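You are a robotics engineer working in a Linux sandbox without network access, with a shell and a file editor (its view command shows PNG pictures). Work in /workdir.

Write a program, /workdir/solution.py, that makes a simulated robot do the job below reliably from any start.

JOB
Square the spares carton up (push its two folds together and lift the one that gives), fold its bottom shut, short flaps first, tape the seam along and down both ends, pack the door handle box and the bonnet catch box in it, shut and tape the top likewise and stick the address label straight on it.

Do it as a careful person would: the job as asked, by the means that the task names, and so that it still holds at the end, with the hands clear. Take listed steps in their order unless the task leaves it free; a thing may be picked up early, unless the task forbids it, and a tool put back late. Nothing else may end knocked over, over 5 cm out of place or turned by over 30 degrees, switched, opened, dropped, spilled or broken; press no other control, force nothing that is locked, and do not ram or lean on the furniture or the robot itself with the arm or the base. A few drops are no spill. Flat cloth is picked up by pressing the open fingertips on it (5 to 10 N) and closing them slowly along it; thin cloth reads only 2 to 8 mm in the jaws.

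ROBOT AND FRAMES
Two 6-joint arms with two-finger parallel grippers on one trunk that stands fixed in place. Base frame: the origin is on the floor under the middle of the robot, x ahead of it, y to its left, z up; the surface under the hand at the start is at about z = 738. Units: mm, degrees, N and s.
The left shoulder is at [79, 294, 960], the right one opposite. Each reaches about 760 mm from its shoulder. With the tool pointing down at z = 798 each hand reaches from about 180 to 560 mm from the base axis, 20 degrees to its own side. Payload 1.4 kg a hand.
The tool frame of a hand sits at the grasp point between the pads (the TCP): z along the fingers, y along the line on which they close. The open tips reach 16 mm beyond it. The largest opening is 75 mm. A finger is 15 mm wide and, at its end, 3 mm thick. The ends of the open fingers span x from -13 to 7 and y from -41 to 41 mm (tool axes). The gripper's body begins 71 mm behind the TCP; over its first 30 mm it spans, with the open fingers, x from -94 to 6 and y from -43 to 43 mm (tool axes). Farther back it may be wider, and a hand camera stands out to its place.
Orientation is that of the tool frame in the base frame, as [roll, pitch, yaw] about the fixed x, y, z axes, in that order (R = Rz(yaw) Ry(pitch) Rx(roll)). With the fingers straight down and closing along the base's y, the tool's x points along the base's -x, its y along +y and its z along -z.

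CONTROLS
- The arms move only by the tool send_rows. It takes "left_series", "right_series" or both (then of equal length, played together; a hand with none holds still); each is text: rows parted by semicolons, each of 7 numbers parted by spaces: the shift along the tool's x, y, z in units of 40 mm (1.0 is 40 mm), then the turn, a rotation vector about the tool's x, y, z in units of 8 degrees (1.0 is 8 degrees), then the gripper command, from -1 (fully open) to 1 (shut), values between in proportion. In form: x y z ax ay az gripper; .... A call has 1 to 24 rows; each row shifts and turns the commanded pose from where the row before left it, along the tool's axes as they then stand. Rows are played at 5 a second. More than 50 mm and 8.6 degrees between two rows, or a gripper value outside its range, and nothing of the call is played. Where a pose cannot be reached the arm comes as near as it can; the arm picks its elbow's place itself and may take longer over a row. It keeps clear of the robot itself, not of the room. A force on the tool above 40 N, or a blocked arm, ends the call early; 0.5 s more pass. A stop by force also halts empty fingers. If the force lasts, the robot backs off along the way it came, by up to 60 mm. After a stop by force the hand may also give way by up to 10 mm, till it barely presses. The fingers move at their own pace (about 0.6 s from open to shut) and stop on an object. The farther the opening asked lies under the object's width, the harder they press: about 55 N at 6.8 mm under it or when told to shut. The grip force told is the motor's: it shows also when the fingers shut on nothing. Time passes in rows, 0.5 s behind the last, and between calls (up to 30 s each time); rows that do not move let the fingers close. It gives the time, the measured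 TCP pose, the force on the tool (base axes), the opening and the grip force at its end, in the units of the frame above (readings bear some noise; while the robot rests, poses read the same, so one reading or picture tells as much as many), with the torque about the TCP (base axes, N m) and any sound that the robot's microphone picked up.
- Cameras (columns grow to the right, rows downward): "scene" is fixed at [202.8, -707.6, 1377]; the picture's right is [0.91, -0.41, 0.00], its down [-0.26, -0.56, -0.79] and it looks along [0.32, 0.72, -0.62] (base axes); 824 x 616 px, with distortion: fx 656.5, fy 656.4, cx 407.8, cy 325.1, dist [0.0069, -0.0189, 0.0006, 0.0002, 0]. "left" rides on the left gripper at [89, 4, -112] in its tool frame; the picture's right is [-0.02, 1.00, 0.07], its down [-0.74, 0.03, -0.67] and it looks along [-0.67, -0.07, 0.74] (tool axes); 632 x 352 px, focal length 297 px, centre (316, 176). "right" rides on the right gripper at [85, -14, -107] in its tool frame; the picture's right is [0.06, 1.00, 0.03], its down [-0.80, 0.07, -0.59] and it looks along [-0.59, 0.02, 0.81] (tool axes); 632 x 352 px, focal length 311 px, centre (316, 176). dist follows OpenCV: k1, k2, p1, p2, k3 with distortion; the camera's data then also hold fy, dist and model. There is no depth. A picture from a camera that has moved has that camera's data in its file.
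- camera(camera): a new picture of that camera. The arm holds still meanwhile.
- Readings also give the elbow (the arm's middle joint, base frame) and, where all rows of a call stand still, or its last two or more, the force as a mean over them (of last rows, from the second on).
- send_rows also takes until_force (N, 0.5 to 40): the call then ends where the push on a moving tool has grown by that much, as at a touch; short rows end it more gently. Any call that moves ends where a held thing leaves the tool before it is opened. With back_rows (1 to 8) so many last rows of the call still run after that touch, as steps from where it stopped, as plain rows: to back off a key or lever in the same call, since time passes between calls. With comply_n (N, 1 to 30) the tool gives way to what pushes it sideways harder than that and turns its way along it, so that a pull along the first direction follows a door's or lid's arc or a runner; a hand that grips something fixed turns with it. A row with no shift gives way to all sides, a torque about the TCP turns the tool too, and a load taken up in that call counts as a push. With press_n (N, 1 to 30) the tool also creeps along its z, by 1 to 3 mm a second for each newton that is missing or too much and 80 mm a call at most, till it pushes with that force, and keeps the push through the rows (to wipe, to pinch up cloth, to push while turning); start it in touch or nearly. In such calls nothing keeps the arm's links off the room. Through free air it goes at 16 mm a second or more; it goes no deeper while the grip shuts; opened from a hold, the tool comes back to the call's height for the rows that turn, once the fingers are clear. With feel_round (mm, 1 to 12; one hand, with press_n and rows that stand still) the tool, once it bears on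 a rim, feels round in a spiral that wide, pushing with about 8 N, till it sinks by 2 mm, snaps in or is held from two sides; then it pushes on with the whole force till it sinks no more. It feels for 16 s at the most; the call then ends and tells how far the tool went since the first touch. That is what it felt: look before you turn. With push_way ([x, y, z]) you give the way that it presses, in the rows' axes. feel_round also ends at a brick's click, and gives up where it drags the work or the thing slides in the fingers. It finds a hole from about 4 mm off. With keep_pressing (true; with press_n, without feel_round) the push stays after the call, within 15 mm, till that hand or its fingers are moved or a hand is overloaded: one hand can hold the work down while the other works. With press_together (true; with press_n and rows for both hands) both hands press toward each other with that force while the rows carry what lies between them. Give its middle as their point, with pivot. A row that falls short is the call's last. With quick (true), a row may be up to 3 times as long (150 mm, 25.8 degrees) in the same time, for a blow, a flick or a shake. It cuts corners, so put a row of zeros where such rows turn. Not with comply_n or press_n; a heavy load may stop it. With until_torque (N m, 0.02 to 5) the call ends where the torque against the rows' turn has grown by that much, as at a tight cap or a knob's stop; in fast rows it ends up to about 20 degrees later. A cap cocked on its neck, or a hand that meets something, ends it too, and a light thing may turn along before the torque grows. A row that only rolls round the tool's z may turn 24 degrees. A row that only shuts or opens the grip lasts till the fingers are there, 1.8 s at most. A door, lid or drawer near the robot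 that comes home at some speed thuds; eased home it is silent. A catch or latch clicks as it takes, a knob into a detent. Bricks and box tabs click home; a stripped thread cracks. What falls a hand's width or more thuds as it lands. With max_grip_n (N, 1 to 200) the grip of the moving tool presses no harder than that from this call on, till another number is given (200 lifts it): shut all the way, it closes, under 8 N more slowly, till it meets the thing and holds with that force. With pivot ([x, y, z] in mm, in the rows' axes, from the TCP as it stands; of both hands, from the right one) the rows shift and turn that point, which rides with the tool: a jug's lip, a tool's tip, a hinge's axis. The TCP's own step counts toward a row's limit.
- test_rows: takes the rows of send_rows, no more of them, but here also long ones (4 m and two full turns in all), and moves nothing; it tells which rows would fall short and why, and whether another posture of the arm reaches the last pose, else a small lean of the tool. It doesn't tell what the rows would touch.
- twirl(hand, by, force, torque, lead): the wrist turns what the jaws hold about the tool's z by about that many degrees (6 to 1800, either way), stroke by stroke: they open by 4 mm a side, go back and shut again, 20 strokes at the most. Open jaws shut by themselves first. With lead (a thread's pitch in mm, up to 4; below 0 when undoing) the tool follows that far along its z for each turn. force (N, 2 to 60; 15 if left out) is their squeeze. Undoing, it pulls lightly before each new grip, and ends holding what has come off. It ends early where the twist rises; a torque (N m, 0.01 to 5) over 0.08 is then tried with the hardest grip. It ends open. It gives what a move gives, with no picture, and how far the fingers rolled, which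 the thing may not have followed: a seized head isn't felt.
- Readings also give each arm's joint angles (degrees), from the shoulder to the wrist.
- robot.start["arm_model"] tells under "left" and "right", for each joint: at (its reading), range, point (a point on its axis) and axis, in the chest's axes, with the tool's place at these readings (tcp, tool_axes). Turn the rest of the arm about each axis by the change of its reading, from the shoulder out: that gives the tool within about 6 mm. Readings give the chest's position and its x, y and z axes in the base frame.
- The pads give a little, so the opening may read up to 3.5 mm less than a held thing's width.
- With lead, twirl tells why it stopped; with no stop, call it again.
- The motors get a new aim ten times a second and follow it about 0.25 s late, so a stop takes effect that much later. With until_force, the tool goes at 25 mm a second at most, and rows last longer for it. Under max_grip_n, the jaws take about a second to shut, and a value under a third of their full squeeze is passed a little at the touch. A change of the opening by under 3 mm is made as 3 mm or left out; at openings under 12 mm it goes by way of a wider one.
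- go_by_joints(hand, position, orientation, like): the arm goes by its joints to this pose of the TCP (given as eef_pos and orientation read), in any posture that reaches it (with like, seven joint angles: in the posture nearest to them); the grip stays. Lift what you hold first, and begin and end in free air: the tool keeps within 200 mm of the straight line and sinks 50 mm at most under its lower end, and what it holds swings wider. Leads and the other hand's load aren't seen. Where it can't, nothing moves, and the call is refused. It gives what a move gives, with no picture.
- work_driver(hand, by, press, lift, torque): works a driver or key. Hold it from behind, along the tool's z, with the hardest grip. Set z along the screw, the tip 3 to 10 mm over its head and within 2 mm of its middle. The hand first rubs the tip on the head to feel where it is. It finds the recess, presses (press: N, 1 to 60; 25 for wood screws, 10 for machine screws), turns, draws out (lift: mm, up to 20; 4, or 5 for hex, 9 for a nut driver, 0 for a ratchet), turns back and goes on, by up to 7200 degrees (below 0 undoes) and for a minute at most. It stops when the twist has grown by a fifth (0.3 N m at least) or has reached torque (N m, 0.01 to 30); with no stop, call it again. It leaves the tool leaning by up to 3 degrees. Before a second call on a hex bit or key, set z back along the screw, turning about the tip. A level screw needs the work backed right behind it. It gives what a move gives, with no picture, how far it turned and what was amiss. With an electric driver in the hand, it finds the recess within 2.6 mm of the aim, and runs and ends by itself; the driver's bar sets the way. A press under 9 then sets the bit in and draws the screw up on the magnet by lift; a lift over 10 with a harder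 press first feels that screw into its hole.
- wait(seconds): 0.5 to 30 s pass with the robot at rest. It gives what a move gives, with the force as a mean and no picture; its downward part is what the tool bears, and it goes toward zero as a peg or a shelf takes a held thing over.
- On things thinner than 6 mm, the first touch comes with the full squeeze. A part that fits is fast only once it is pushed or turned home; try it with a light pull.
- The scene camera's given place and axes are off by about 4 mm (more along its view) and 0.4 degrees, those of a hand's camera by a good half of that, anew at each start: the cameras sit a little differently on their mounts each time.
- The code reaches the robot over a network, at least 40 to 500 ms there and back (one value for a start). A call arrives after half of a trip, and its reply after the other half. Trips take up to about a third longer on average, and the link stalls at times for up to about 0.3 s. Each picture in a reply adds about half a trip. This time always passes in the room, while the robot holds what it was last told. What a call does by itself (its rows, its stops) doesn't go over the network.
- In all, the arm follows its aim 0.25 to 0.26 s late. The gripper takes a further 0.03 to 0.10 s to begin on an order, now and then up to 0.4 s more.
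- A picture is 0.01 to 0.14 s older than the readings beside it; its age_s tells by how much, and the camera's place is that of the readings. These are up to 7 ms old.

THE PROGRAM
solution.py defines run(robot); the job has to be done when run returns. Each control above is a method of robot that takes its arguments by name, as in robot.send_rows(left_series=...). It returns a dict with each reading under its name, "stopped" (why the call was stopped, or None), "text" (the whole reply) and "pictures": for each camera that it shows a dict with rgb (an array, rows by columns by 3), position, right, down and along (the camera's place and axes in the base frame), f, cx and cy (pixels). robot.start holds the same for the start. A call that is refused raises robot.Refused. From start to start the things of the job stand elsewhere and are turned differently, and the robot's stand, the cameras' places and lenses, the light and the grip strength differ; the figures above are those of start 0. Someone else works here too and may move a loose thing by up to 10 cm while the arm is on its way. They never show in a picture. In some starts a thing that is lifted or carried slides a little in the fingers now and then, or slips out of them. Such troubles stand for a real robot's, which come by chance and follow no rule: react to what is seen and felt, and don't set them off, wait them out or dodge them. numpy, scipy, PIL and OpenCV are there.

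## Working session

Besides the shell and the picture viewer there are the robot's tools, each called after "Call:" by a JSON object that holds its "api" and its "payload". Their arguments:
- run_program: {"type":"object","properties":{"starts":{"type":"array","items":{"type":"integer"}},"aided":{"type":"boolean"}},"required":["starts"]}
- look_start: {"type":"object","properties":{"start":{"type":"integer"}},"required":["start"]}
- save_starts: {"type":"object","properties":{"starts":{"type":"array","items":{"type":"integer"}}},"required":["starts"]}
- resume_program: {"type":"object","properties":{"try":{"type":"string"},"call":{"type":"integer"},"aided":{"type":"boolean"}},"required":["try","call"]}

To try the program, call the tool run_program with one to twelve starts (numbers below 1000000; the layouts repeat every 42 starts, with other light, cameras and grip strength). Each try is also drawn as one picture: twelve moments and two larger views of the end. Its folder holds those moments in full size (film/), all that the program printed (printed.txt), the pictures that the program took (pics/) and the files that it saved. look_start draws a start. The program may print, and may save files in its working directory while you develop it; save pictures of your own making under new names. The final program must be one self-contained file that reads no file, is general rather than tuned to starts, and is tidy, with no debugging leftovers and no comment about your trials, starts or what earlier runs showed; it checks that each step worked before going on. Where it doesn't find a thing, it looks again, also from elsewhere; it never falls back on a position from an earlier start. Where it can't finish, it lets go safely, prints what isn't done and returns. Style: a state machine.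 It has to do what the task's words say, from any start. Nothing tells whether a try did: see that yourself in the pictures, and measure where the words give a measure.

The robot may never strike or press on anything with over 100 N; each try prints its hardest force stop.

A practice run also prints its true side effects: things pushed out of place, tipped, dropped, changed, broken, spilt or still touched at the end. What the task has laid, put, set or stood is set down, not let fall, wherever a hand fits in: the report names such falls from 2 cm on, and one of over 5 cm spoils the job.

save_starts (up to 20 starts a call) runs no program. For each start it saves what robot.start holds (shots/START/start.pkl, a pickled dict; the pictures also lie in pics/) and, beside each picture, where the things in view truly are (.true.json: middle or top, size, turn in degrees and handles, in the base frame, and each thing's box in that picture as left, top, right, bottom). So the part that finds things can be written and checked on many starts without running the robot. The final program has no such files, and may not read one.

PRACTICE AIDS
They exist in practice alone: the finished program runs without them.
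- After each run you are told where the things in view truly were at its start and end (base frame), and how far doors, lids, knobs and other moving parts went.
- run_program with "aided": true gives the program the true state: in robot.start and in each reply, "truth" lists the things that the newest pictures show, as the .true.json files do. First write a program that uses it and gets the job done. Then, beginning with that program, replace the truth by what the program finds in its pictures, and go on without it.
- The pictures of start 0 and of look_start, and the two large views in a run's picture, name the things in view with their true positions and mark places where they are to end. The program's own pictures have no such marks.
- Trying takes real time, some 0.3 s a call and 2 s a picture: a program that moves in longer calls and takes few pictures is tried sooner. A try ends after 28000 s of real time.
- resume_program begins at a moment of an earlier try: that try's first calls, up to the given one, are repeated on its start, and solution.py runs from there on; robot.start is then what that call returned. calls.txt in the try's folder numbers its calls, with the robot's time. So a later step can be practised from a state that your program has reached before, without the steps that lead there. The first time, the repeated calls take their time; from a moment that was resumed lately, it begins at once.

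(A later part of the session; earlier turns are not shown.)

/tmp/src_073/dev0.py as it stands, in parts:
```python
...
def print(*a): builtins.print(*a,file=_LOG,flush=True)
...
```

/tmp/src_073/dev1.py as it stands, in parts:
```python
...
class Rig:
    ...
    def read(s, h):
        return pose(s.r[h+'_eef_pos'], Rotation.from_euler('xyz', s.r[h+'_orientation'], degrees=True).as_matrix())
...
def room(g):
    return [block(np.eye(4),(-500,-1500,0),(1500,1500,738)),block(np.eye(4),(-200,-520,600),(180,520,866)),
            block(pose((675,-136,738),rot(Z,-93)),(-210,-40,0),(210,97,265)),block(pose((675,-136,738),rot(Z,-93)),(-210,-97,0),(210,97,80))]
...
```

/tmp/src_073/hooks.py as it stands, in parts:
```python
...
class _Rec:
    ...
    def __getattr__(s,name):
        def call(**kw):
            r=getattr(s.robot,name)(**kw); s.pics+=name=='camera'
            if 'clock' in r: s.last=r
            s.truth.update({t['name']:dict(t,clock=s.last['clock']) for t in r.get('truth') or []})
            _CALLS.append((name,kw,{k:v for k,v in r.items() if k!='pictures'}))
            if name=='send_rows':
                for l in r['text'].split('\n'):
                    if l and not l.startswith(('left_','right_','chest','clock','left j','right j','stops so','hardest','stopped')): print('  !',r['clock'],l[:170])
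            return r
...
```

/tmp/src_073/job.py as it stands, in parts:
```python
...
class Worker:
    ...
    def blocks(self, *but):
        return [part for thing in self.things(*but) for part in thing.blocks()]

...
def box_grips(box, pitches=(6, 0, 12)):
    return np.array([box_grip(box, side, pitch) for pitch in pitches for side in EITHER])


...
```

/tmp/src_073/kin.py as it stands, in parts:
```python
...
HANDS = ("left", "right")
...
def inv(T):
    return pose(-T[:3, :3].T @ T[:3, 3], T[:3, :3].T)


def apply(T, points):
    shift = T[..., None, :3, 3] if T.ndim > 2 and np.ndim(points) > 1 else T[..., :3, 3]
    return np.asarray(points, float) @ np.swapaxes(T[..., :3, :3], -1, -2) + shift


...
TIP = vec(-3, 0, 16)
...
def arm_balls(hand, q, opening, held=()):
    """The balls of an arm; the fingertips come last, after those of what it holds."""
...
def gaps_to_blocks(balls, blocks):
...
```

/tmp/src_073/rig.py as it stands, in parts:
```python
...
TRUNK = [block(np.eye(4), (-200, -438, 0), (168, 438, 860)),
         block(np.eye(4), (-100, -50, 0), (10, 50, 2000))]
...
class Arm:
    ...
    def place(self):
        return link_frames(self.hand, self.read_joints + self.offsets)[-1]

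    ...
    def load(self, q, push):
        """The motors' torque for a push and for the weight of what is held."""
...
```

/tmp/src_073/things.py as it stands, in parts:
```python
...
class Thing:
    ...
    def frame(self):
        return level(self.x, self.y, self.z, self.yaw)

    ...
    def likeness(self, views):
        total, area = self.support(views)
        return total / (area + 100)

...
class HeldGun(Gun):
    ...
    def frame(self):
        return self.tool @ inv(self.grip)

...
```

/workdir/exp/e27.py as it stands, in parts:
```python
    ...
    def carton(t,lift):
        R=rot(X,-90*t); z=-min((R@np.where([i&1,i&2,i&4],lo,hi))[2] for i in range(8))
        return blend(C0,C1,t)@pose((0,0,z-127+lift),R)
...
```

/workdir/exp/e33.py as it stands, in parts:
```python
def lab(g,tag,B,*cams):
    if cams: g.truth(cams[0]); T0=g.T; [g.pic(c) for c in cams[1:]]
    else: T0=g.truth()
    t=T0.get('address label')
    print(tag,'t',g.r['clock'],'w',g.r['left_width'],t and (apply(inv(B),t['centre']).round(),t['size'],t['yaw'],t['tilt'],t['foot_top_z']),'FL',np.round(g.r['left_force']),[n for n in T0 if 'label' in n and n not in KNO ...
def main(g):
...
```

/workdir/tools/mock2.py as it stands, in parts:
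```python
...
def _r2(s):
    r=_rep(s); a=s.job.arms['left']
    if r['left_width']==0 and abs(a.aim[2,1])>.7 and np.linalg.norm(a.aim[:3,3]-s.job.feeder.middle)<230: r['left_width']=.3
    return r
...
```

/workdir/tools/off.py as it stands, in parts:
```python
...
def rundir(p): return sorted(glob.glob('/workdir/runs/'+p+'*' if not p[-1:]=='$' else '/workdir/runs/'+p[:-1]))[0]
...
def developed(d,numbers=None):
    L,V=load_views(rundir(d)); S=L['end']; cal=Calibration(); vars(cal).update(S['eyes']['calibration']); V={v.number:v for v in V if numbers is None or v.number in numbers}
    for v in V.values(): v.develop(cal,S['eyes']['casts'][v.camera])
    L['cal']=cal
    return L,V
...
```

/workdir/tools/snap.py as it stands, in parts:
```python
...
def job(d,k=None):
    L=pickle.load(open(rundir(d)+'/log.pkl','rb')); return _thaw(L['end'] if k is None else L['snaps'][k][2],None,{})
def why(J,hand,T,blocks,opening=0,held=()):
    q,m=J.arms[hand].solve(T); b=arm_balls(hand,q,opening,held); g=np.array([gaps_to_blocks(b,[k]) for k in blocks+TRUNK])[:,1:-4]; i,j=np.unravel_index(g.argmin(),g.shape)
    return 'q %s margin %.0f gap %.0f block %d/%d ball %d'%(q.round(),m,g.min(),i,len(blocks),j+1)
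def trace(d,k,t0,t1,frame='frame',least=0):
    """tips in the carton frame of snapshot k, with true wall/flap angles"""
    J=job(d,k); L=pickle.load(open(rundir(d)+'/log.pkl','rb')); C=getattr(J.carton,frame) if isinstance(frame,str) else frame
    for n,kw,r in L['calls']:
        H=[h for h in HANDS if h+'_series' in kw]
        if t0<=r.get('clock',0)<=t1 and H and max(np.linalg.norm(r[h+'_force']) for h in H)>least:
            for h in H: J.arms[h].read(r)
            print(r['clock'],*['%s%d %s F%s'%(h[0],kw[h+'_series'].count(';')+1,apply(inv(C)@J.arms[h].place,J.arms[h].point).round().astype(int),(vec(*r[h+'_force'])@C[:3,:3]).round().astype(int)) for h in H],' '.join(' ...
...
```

```bash
cd /workdir && cat >> tools/snap.py <<'EOF'
def history(d,word):
    L=pickle.load(open(rundir(d)+'/log.pkl','rb')); last={}
    for n,kw,r in L['calls']:
        for t in r.get('truth') or []:
            if word in t['name']:
                p=np.array(t['centre'] if 'centre' in t else t['center'])
                if t['name'] not in last or np.linalg.norm(p-last[t['name']])>3: last[t['name']]=p; print(r['clock'],t['name'],p.round(),t.get('turn'),[h for h in HANDS if h+'_series' in kw])
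EOF
cat > /tmp/d.py <<'EOF'
exec(open('/workdir/tools/snap.py').read())
J=job('073_start10$',25); box=J.boxes[0]
L=pickle.load(open(rundir('073_start10$')+'/log.pkl','rb'))
print([t for t in L['calls'][-1][2]['truth'] if 'box' in t['name']])
history('073_start10$','box')
for n,kw,r in L['calls']:
    if (1372<=r.get('clock',0)<=1384 or 1455<r.get('clock',0)<1462) and n=='send_rows':
        a=J.arms['left']; a.read(r)
        print(r['clock'],apply(a.place,TIP).round(),a.place[:3,2].round(1),r['left_force'],r['left_width'])
J=job('073_start24$',21); box=J.boxes[1]
for g,p in zip(box_grips(box,(0,15,30,45)),np.repeat((0,15,30,45),2)): print(p,why(J,'left',box.frame@g,J.room(box),75))
for nm,f in (('36',66),('36',0)):
    J=job('073_start36$',6); V=list(developed('073_start36$',[62,63,64])[1].values()); J.carton.front=f; print(J.carton.likeness(V),[round(J.carton.likeness([v]),2) for v in V])
EOF
python3 /tmp/d.py | sed 's/  */ /g' | cut -c1-420;  sed -n '/^2 /,/^4 /p' runs/073_start10/out.txt | cut -c1-110
```

```text
[{'name': 'door handle box', 'centre': [583.0, 196.0, 766.0], 'size': [137.0, 47.0, 38.0], 'yaw': 127.0, 'tilt': 0, 'foot_top_z': [747.0, 785.0]}, {'name': 'bonnet catch box', 'centre': [542.0, 129.0, 774.0], 'size': [90.0, 55.0, 40.0], 'yaw': -52.0, 'tilt': 90, 'foot_top_z': [747.0, 802.0]}]
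2.2 door handle box [561. 186. 766.] None ['left']
2.2 bonnet catch box [414. 97. 767.] None ['left']
251.5 bonnet catch box [413. 98. 821.] None ['left']
253.0 bonnet catch box [463. 171. 829.] None ['left']
254.6 bonnet catch box [467. 170. 785.] None ['left']
257.0 bonnet catch box [466. 169. 767.] None ['left']
523.4 bonnet catch box [462. 170. 825.] None ['left']
526.3 bonnet catch box [508. 73. 832.] None ['left']
527.9 bonnet catch box [510. 72. 788.] None ['left']
528.8 bonnet catch box [505. 74. 780.] None ['left']
530.5 bonnet catch box [505. 73. 776.] None ['left']
532.0 bonnet catch box [504. 77. 774.] None ['left']
564.9 bonnet catch box [507. 83. 774.] None ['left', 'right']
571.6 bonnet catch box [510. 104. 786.] None ['left', 'right']
577.2 door handle box [578. 192. 766.] None ['left', 'right']
577.2 bonnet catch box [539. 117. 767.] None ['left', 'right']
584.8 door handle box [584. 194. 766.] None ['left', 'right']
584.8 bonnet catch box [550. 140. 767.] None ['left', 'right']
1335.1 door handle box [573. 196. 766.] None ['left']
1335.1 bonnet catch box [543. 137. 767.] None ['left']
1336.8 door handle box [570. 195. 768.] None ['left']
1336.8 bonnet catch box [539. 136. 767.] None ['left']
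1354.9 door handle box [556. 196. 766.] None ['left']
1354.9 bonnet catch box [531. 133. 767.] None ['left']
1355.8 door handle box [551. 197. 766.] None ['left']
1380.9 door handle box [575. 210. 766.] None ['left']
1380.9 bonnet catch box [548. 140. 779.] None ['left']
1381.8 door handle box [578. 212. 766.] None ['left']
1386.3 bonnet catch box [555. 145. 774.] None ['left']
1434.5 door handle box [569. 189. 766.] None ['left']
1434.5 bonnet catch box [552. 140. 774.] None ['left']
1435.4 door handle box [568. 185. 766.] None ['left']
1435.4 bonnet catch box [549. 137. 774.] None ['left']
1458.8 door handle box [583. 196. 766.] None ['left']
1458.8 bonnet catch box [542. 129. 774.] None ['left']
1374.4 [552. 178. 780.] [ 0.1 -0.2 -1. ] [-0.8, 1.7, 12.5] 72.7
1375.3 [552. 178. 779.] [ 0.1 -0.2 -1. ] [-0.8, 1.8, 17.9] 72.7
1380.9 [551. 177. 776.] [ 0.1 -0.2 -1. ] [0.5, 1.5, 5.6] 0.0
1381.8 [544. 179. 742.] [ 0.1 -0.2 -1. ] [-1.1, -0.3, 8.6] 0.0
1384.0 [544. 179. 743.] [ 0.1 -0.2 -1. ] [-1.3, -0.6, 1.3] 0.0
1458.8 [572. 165. 781.] [ 0.2 -0.2 -1. ] [1.7, 0.0, 1.8] 0.0
0 q [-8. 85. 14. 81. 0. 26.] margin -19 gap -9 block 18/22 ball 22
0 q [ -3. 57. 70. 53. 0. -149.] margin -31 gap 2 block 1/22 ball 20
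15 q [-6. 62. 59. 45. -7. 27.] margin 37 gap -5 block 18/22 ball 26
15 q [ -6. 76. 31. 86. 7. -153.] margin -35 gap 1 block 18/22 ball 25
30 q [ -3. 50. 85. 18. -15. 27.] margin 62 gap -5 block 1/22 ball 19
30 q [ -8. 86. 14. 107. 13. -157.] margin -53 gap -3 block 18/22 ball 25
45 q [ -0. 45. 103. -8. -23. 25.] margin 64 gap -10 block 1/22 ball 19
45 q [ -10. 89. 14. 119. 17. -162.] margin -105 gap -35 block 18/22 ball 19
0.41268315206238454 [np.float64(0.3), np.float64(0.45), np.float64(0.8)]
0.6135999179439088 [np.float64(0.6), np.float64(0.58), np.float64(0.8)]
2 lay_out t208 cpu29
  see bonnet #48 (407 89 -45) err [2 3 0] -2.1  0.52
  see bonnet #49 (407 89 -44) err [2 3 0] -1.3  0.51
  see bonnet #49 (407 89 -44) err [2 3 0] -1.5  0.51
  see carton #52 (322 -145 110) err [-6  7  0] -1.2 skew 2/2 rblf 0/-0 0/0 0/0 0/0 0.99
  see carton #55 (320 -99 159) err [-6  6  0] -1.9 skew 2/2 rblf 0/-0 0/0 0/0 0/0 0.99
3 lay_out t298 cpu55
  see carton #58 (321 -99 159) err [-6  7  0] -1.7 skew 2/2 rblf 0/nan 0/0 0/0 0/0 0.99
  see carton #61 (331 -70 -151) err [-5  5  0] -1.8 skew 2/2 rblf 0/nan 0/0 0/0 0/0 0.98
4 lay_out t351 cpu75
```

```bash
cd /workdir && sed -n '/^22 /,/^28 /p' runs/073_start38/out.txt | cut -c1-110; cat > /tmp/d.py <<'EOF'
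exec(open('/workdir/tools/snap.py').read())
L=pickle.load(open(rundir('073_start38$')+'/log.pkl','rb'))
trace('073_start38$',24,1420,L['snaps'][24][1],'top',2.5)
EOF
python3 /tmp/d.py | sed 's/  */ /g' | cut -c1-150; grep -n "^def tucking_way" -A18 src/ways.py
```

```text
22 fold_short t1236 cpu168
  see carton #123 (379 -71 -81) err [-3 -1  3] -0.4 skew 93/93 rblf 3/1 0/-1 0/0 0/0 0.73
  see carton #126 (379 -69 -83) err [-1  1  3] -0.5 skew 93/92 rblf 66/83 0/-1 93/90 0/0 0.62
23 fold_long t1356 cpu187
  see carton #129 (387 -71 -41) err [-2  1  3] -0.7 skew 93/92 rblf 84/83 0/-1 93/90 0/0 0.81
  see carton #132 (387 -74 -41) err [-2 -1  3] -0.7 skew 94/92 rblf 81/83 36/35 93/90 0/-1 0.53
fold_long: a flap does not give
24 recover t1486 cpu206
  see carton #135 (421 -39 -40) err [-1  0  3] -0.7 skew 92/92 rblf 84/86 54/53 78/90 3/4 0.69
  see carton #135 (424 -34 -40) err [ 1  5 27] -0.6 skew 90/92 rblf 60/86 51/53 75/90 51/4 0.46
25 fold_long t1520 cpu222
  see carton #138 (385 -72 -41) err [-3  0  3] -0.5 skew 92/92 rblf 87/86 54/53 90/90 6/4 0.82
  see carton #141 (360 -124 -31) err [-3  0  2] -1.3 skew 93/92 rblf 87/86 51/53 93/90 15/16 0.85
fold_long: the long flaps do not stay down
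26 recover t1638 cpu237
  see carton #144 (360 -122 -30) err [-3  1  2] -1.0 skew 94/92 rblf 84/86 51/53 93/90 15/16 0.79
  see carton #144 (358 -131 -31) err [-5 -8 26] -1.4 skew 88/92 rblf 78/86 51/53 84/90 54/16 0.54
27 fold_long t1666 cpu252
  see carton #147 (386 -69 -41) err [-3  0  3] -0.9 skew 93/92 rblf 87/86 54/53 93/90 18/17 0.73
  see carton #150 (386 -70 -41) err [-2  0  3] -0.2 skew 92/92 rblf 87/88 54/53 93/90 51/53 0.83
28 take_gun t1775 cpu270
1446.5 l13 [ 1 107 51] F[2 1 0] ft35 lt90 rt83 lw88 
1450.2 l4 [-1 86 49] F[3 1 1] r4 [ 2 -84 -21] F[-1 0 1] ft35 rt83 lt90 lw88 
1455.8 l6 [-4 37 32] F[0 3 3] r6 [ 3 -81 -20] F[ 0 -3 -1] ft52 lt90 rt85 lw88 
1459.1 l13 [-6 27 -3] F[ 1 1 10] r13 [ 3 -83 -22] F[0 1 1] ft90 lt90 rt90 lw88 
1473.7 l16 [ 1 107 52] F[-3 -1 0] r16 [ 2 -105 -23] F[0 1 0] ft53 rt85 lt90 lw88 
1480.3 l7 [ -1 81 -20] F[1 6 0] r7 [ 3 -67 47] F[ 0 -7 3] bt13 ft53 lt90 rt86 lw88 
1481.5 l3 [ -1 82 -20] F[2 6 2] r3 [ -1 -68 29] F[ 1 -8 2] bt14 ft53 lt90 rt86 lw88 
1482.6 l2 [ -1 82 -19] F[2 9 0] r2 [ -1 -67 29] F[ 1 -8 2] bt14 ft53 lt90 rt86 lw88 
1483.7 l2 [ -2 82 -19] F[ 1 10 -1] r2 [ -1 -66 30] F[ 0 -10 3] bt15 ft53 lt90 rt86 lw88 
1484.7 l2 [ -2 82 -19] F[ 0 11 0] r2 [ -1 -65 30] F[ -1 -12 2] bt16 ft53 lt90 rt86 lw88 
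161:def tucking_way(hinge, lean):
162-    """The far long flap is taken by its end and bent in over the short flaps."""
163-    way = [hinge @ flap_grip(-82, -1, lean, fold, 56) for fold in (0, 20, 40, 62, 35)]
164-    return ([way[0] @ pose(-55 * Z), way[0]] + [(T, -3 * Z) for T in way[1:4]]
165-            + [way[4], way[4] @ pose(-60 * Z)])
166-
167-
168-def pinning_way(hinge, tilt):
169-    """The open fingers hold both short flaps down."""
170-    return [touch(hinge, rot(X, tilt) @ axes(-Z, -Y), (6, -102, up), -Z * down)
171-            for up, down in ((105, 0), (30, 0), (-5, 3))]
172-
173-
174-TUCKING, PINNING = [(-60, -52, -68)], [(18, 24)]
175-
176-
177-def box_grip(box, side, pitch):
178-    """A hand that holds a box across its width, near its top, in the box's frame."""
179-    return pose(Z * (box.size[2] - 7), rot(Z, 90 - 90 * side) @ rot(Y, -pitch) @ TOOL_DOWN)
```

```bash
cd /workdir && grep -c leant runs/07[23]*/out.txt | grep -v ":0"; cat > /tmp/d.py <<'EOF'
exec(open('/workdir/tools/snap.py').read())
for d,k,t in (('073_start38$',20,1210.7),('073_start36$',20,1521.4)):
    J=job(d,k); L=pickle.load(open(rundir(d)+'/log.pkl','rb')); a=J.arms['right']
    print(J.carton.x,J.carton.y,J.carton.yaw)
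    for n,kw,r in L['calls']:
        if r.get('clock')==t:
            a.read(r); q=a.read_joints+a.offsets; b=arm_balls('right',q,a.width); print(q,(inv(J.carton.frame)@a.place).round(1))
            for nm,B in (('carton',J.carton.blocks()),('rest',J.room(J.carton)),('trunk',TRUNK)): g=gaps_to_blocks(b,B); print(nm,{int(i):round(g[i]) for i in np.argsort(g)[:4]})
    trace(d,k,t-6,t+8)
trace('073_start10$',6,434,475)
EOF
python3 /tmp/d.py | sed 's/  */ /g' | cut -c1-150; grep -n "^def arm_balls" -B12 -A18 src/kin.py; grep -n "^def squaring_way" -A30 src/ways.py
```

```text
runs/073_start36/out.txt:3
runs/073_start38/out.txt:1
439.3188415246599 -230.2224019799138 -75.14024967532809
[ 4.7 41.1 98.4 46.3 -7.7 80.3] [[ -1. 0. 0.1 14.2]
 [ -0. 1. -0.1 -20.1]
 [ -0.1 -0.1 -1. 43.8]
 [ 0. 0. 0. 1. ]]
carton {10: -16, 19: -10, 21: 2, 13: 2}
rest {31: 26, 30: 32, 29: 42, 28: 48}
trunk {0: 45, 1: 135, 2: 198, 19: 218}
1209.6 r24 [ 15 -27 40] F[ 1 -2 -1] lw87 
1210.7 r2 [ 18 -22 28] F[ 0 -2 -1] lw87 
1211.7 r1 [ 18 -22 28] F[0 1 1] lw87 
1216.8 r22 [ -8 3 233] F[0 0 0] lw87 
380.58166998748345 -230.76801694080348 -75.70905220573238
[ 5. 29.9 116.4 38.5 -7.1 81.3] [[ -1. 0. 0.1 15.5]
 [ -0. 1. -0.1 -18.2]
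 [ -0.1 -0.1 -1. 46. ]
 [ 0. 0. 0. 1. ]]
carton {10: -12, 19: -8, 21: 0, 20: 4}
rest {31: 29, 30: 34, 29: 45, 28: 50}
trunk {0: 45, 1: 147, 19: 162, 16: 164}
1520.3 r24 [ 19 -27 34] F[ 0 0 -1] lw87 ft-5 
1521.4 r1 [ 20 -20 30] F[-1 -1 1] lw87 ft-7 
1522.8 r1 [ 20 -20 31] F[-1 0 0] lw87 ft-7 
1528.1 r22 [ -5 -1 230] F[ 0 0 -1] ft-6 lw87 
435.5 l1 [-65 -58 194] F[-1 1 0] r1 [ 55 -64 189] F[1 0 1] 
437.4 l6 [-186 1 47] F[0 0 0] 
442.7 r23 [198 -2 49] F[ 0 -1 0] 
444.7 l7 [-187 0 8] F[ 0 -1 1] r7 [198 -2 10] F[ 1 -1 0] 
450.3 l24 [-188 -1 6] F[-1 -4 8] r24 [183 2 6] F[ 8 -2 6] 
453.2 l10 [-170 -9 10] F[0 0 2] r10 [155 -13 10] F[2 0 2] 
457.7 l19 [-164 -5 17] F[ 0 -1 -1] r19 [112 -11 113] F[ 0 -1 -1] 
462.7 l21 [-187 -2 44] F[ 0 0 -1] r21 [196 -3 43] F[ 0 0 -1] 
464.7 l1 [-187 -2 44] F[-1 0 0] 
467.0 l8 [-187 -2 111] F[1 0 0] 
468.9 r1 [196 -3 41] F[ 0 0 -1] 
471.2 r8 [196 -6 109] F[0 0 0] 
473.8 l4 [-68 -57 193] F[ 0 0 -1] 
177-
178-LINK_BALLS = {
179-    1: [(0, 0, 0, 55), (0, 0, 100, 40), (0, 0, 180, 40)],
180-    2: [(0, 0, 0, 50), (40, 0, 30, 30), (60, 0, 55, 40), (120, 0, 60, 32), (180, 0, 60, 32)],
181-    3: [(0, 0, 0, 44), (50, 0, -30, 30), (72, 0, -74, 40)],
182-    6: [(-44, 0, -166, 42), (-44, 0, -130, 38), (-68, 20, -90, 27), (-68, -20, -90, 27),
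183-        (-20, 20, -90, 27), (-20, -20, -90, 27), (20, 0, -115, 14), (55, 0, -115, 14),
184-        (92, 0, -118, 24)]}
185-FINGER_BALLS = np.array([(-82, 2, -54, 13), (-52, 2, -48, 14), (-8, 2, -48, 15), (-28, 2, -30, 13),
186-                         (-6, 2, -12, 11), (-3, 1, 10, 5)])
187-
188-
189:def arm_balls(hand, q, opening, held=()):
190-    """The balls of an arm; the fingertips come last, after those of what it holds."""
191-    frames = link_frames(hand, q)
192-    fingers = np.repeat(FINGER_BALLS + vec(0, opening / 2, 0, 0), 2, 0)
193-    fingers[::2, 1] *= -1
194-    groups = list(LINK_BALLS.items()) + [(6, np.vstack([np.reshape(held, (-1, 4)), fingers]))]
195-    centres = np.concatenate([apply(frames[i], np.array(b)[:, :3]) for i, b in groups], -2)
196-    return centres, np.concatenate([np.array(b)[:, 3] for _, b in groups])
197-
198-
199-def shunned(balls):
200-    """An arm's balls as the other arm has to keep from them: wider about the elbow."""
201-    centres, radii = balls
202-    return centres, radii + 48 * (np.arange(len(radii)) == 4)
203-
204-
205-def block(frame, low, high):
206-    """A block that spans from low to high in a frame."""
207-    low, high = vec(*low), vec(*high)
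37:def squaring_way(carton, hand, side, tilt, twist):
38-    """The left fingertips stand on the bench as a stop. The right ones push the carton against
39-    them, and lead its right fold up and over."""
40-    flat, out = carton.skew < 20, OUTWARD[hand] * X
41-    base = carton.frame @ pose(-(75 * cos(carton.skew) + 10) * X)
42-    turn = rot(Z, -90 * OUTWARD[hand]) @ stance(side, tilt, twist=twist)
43-    foot = vec(-103, 0, 5)
44-
45-    def at(angle, squeeze, down=0):
46-        fold = vec(105 + 150 * cos(angle), 0, 6 + 150 * sin(angle))
47-        push = unit(fold - foot) * squeeze
48-        if hand == "left":
49-            return foot, push - np.interp(angle, (20, 45), (5, 1.5)) * Z
50-        return fold, -push - down * Z
51-
52-    first, down = at(carton.skew - 1, 0, 2 * flat)
53-    landing = first if hand == "left" else first + 28 * out
54-    way = [(landing + 40 * Z,), (landing + 2 * Z,), (landing, down), (first, down),
55-           at(carton.skew - 1, 8 * flat, 3 * flat)]
56-    for angle, *push in ((6, 8), (9, 16), (20, 16), (30, 11), (45, 6), (60, 4), (75, 3), (90, 3),
57-                         (100, 2, 1), (110, 1, 2), (112, 0, 3)):
58-        way.append(at(angle, *push) if angle > carton.skew else way[-1])
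59-    if hand == "left":
60-        way += [(foot + vec(-30, 0, 15),)] + [(foot + vec(-120, 0, 110),)] * 7
61-    else:
62-        way += [at(angle, 0, down) for angle, down in
63-                ((112, 3), (112, 3), (125, 3), (140, 3), (125, 2), (110, 1), (100, 0))]
64-        way.append((way[-1][0] + vec(80, 0, 30),))
65-    return [touch(base, turn, *station) for station in way]
66-
67-
```

```bash
cd /workdir && ls && wc -l src/*.py
```

```text
b.sh
c.sh
exp
f.sh
mk.py
mm.sh
o.sh
p.sh
pics
runs
s.py
shots
solution.py
src
start0
tools
v
z.sh
    90 src/dev0.py
   170 src/dev1.py
   282 src/eyes.py
    52 src/hooks.py
    59 src/hooks2.py
   917 src/job.py
   223 src/kin.py
   144 src/kin0.py
   181 src/kin_old.py
   350 src/rig.py
   508 src/things.py
   285 src/ways.py
  3261 total
```

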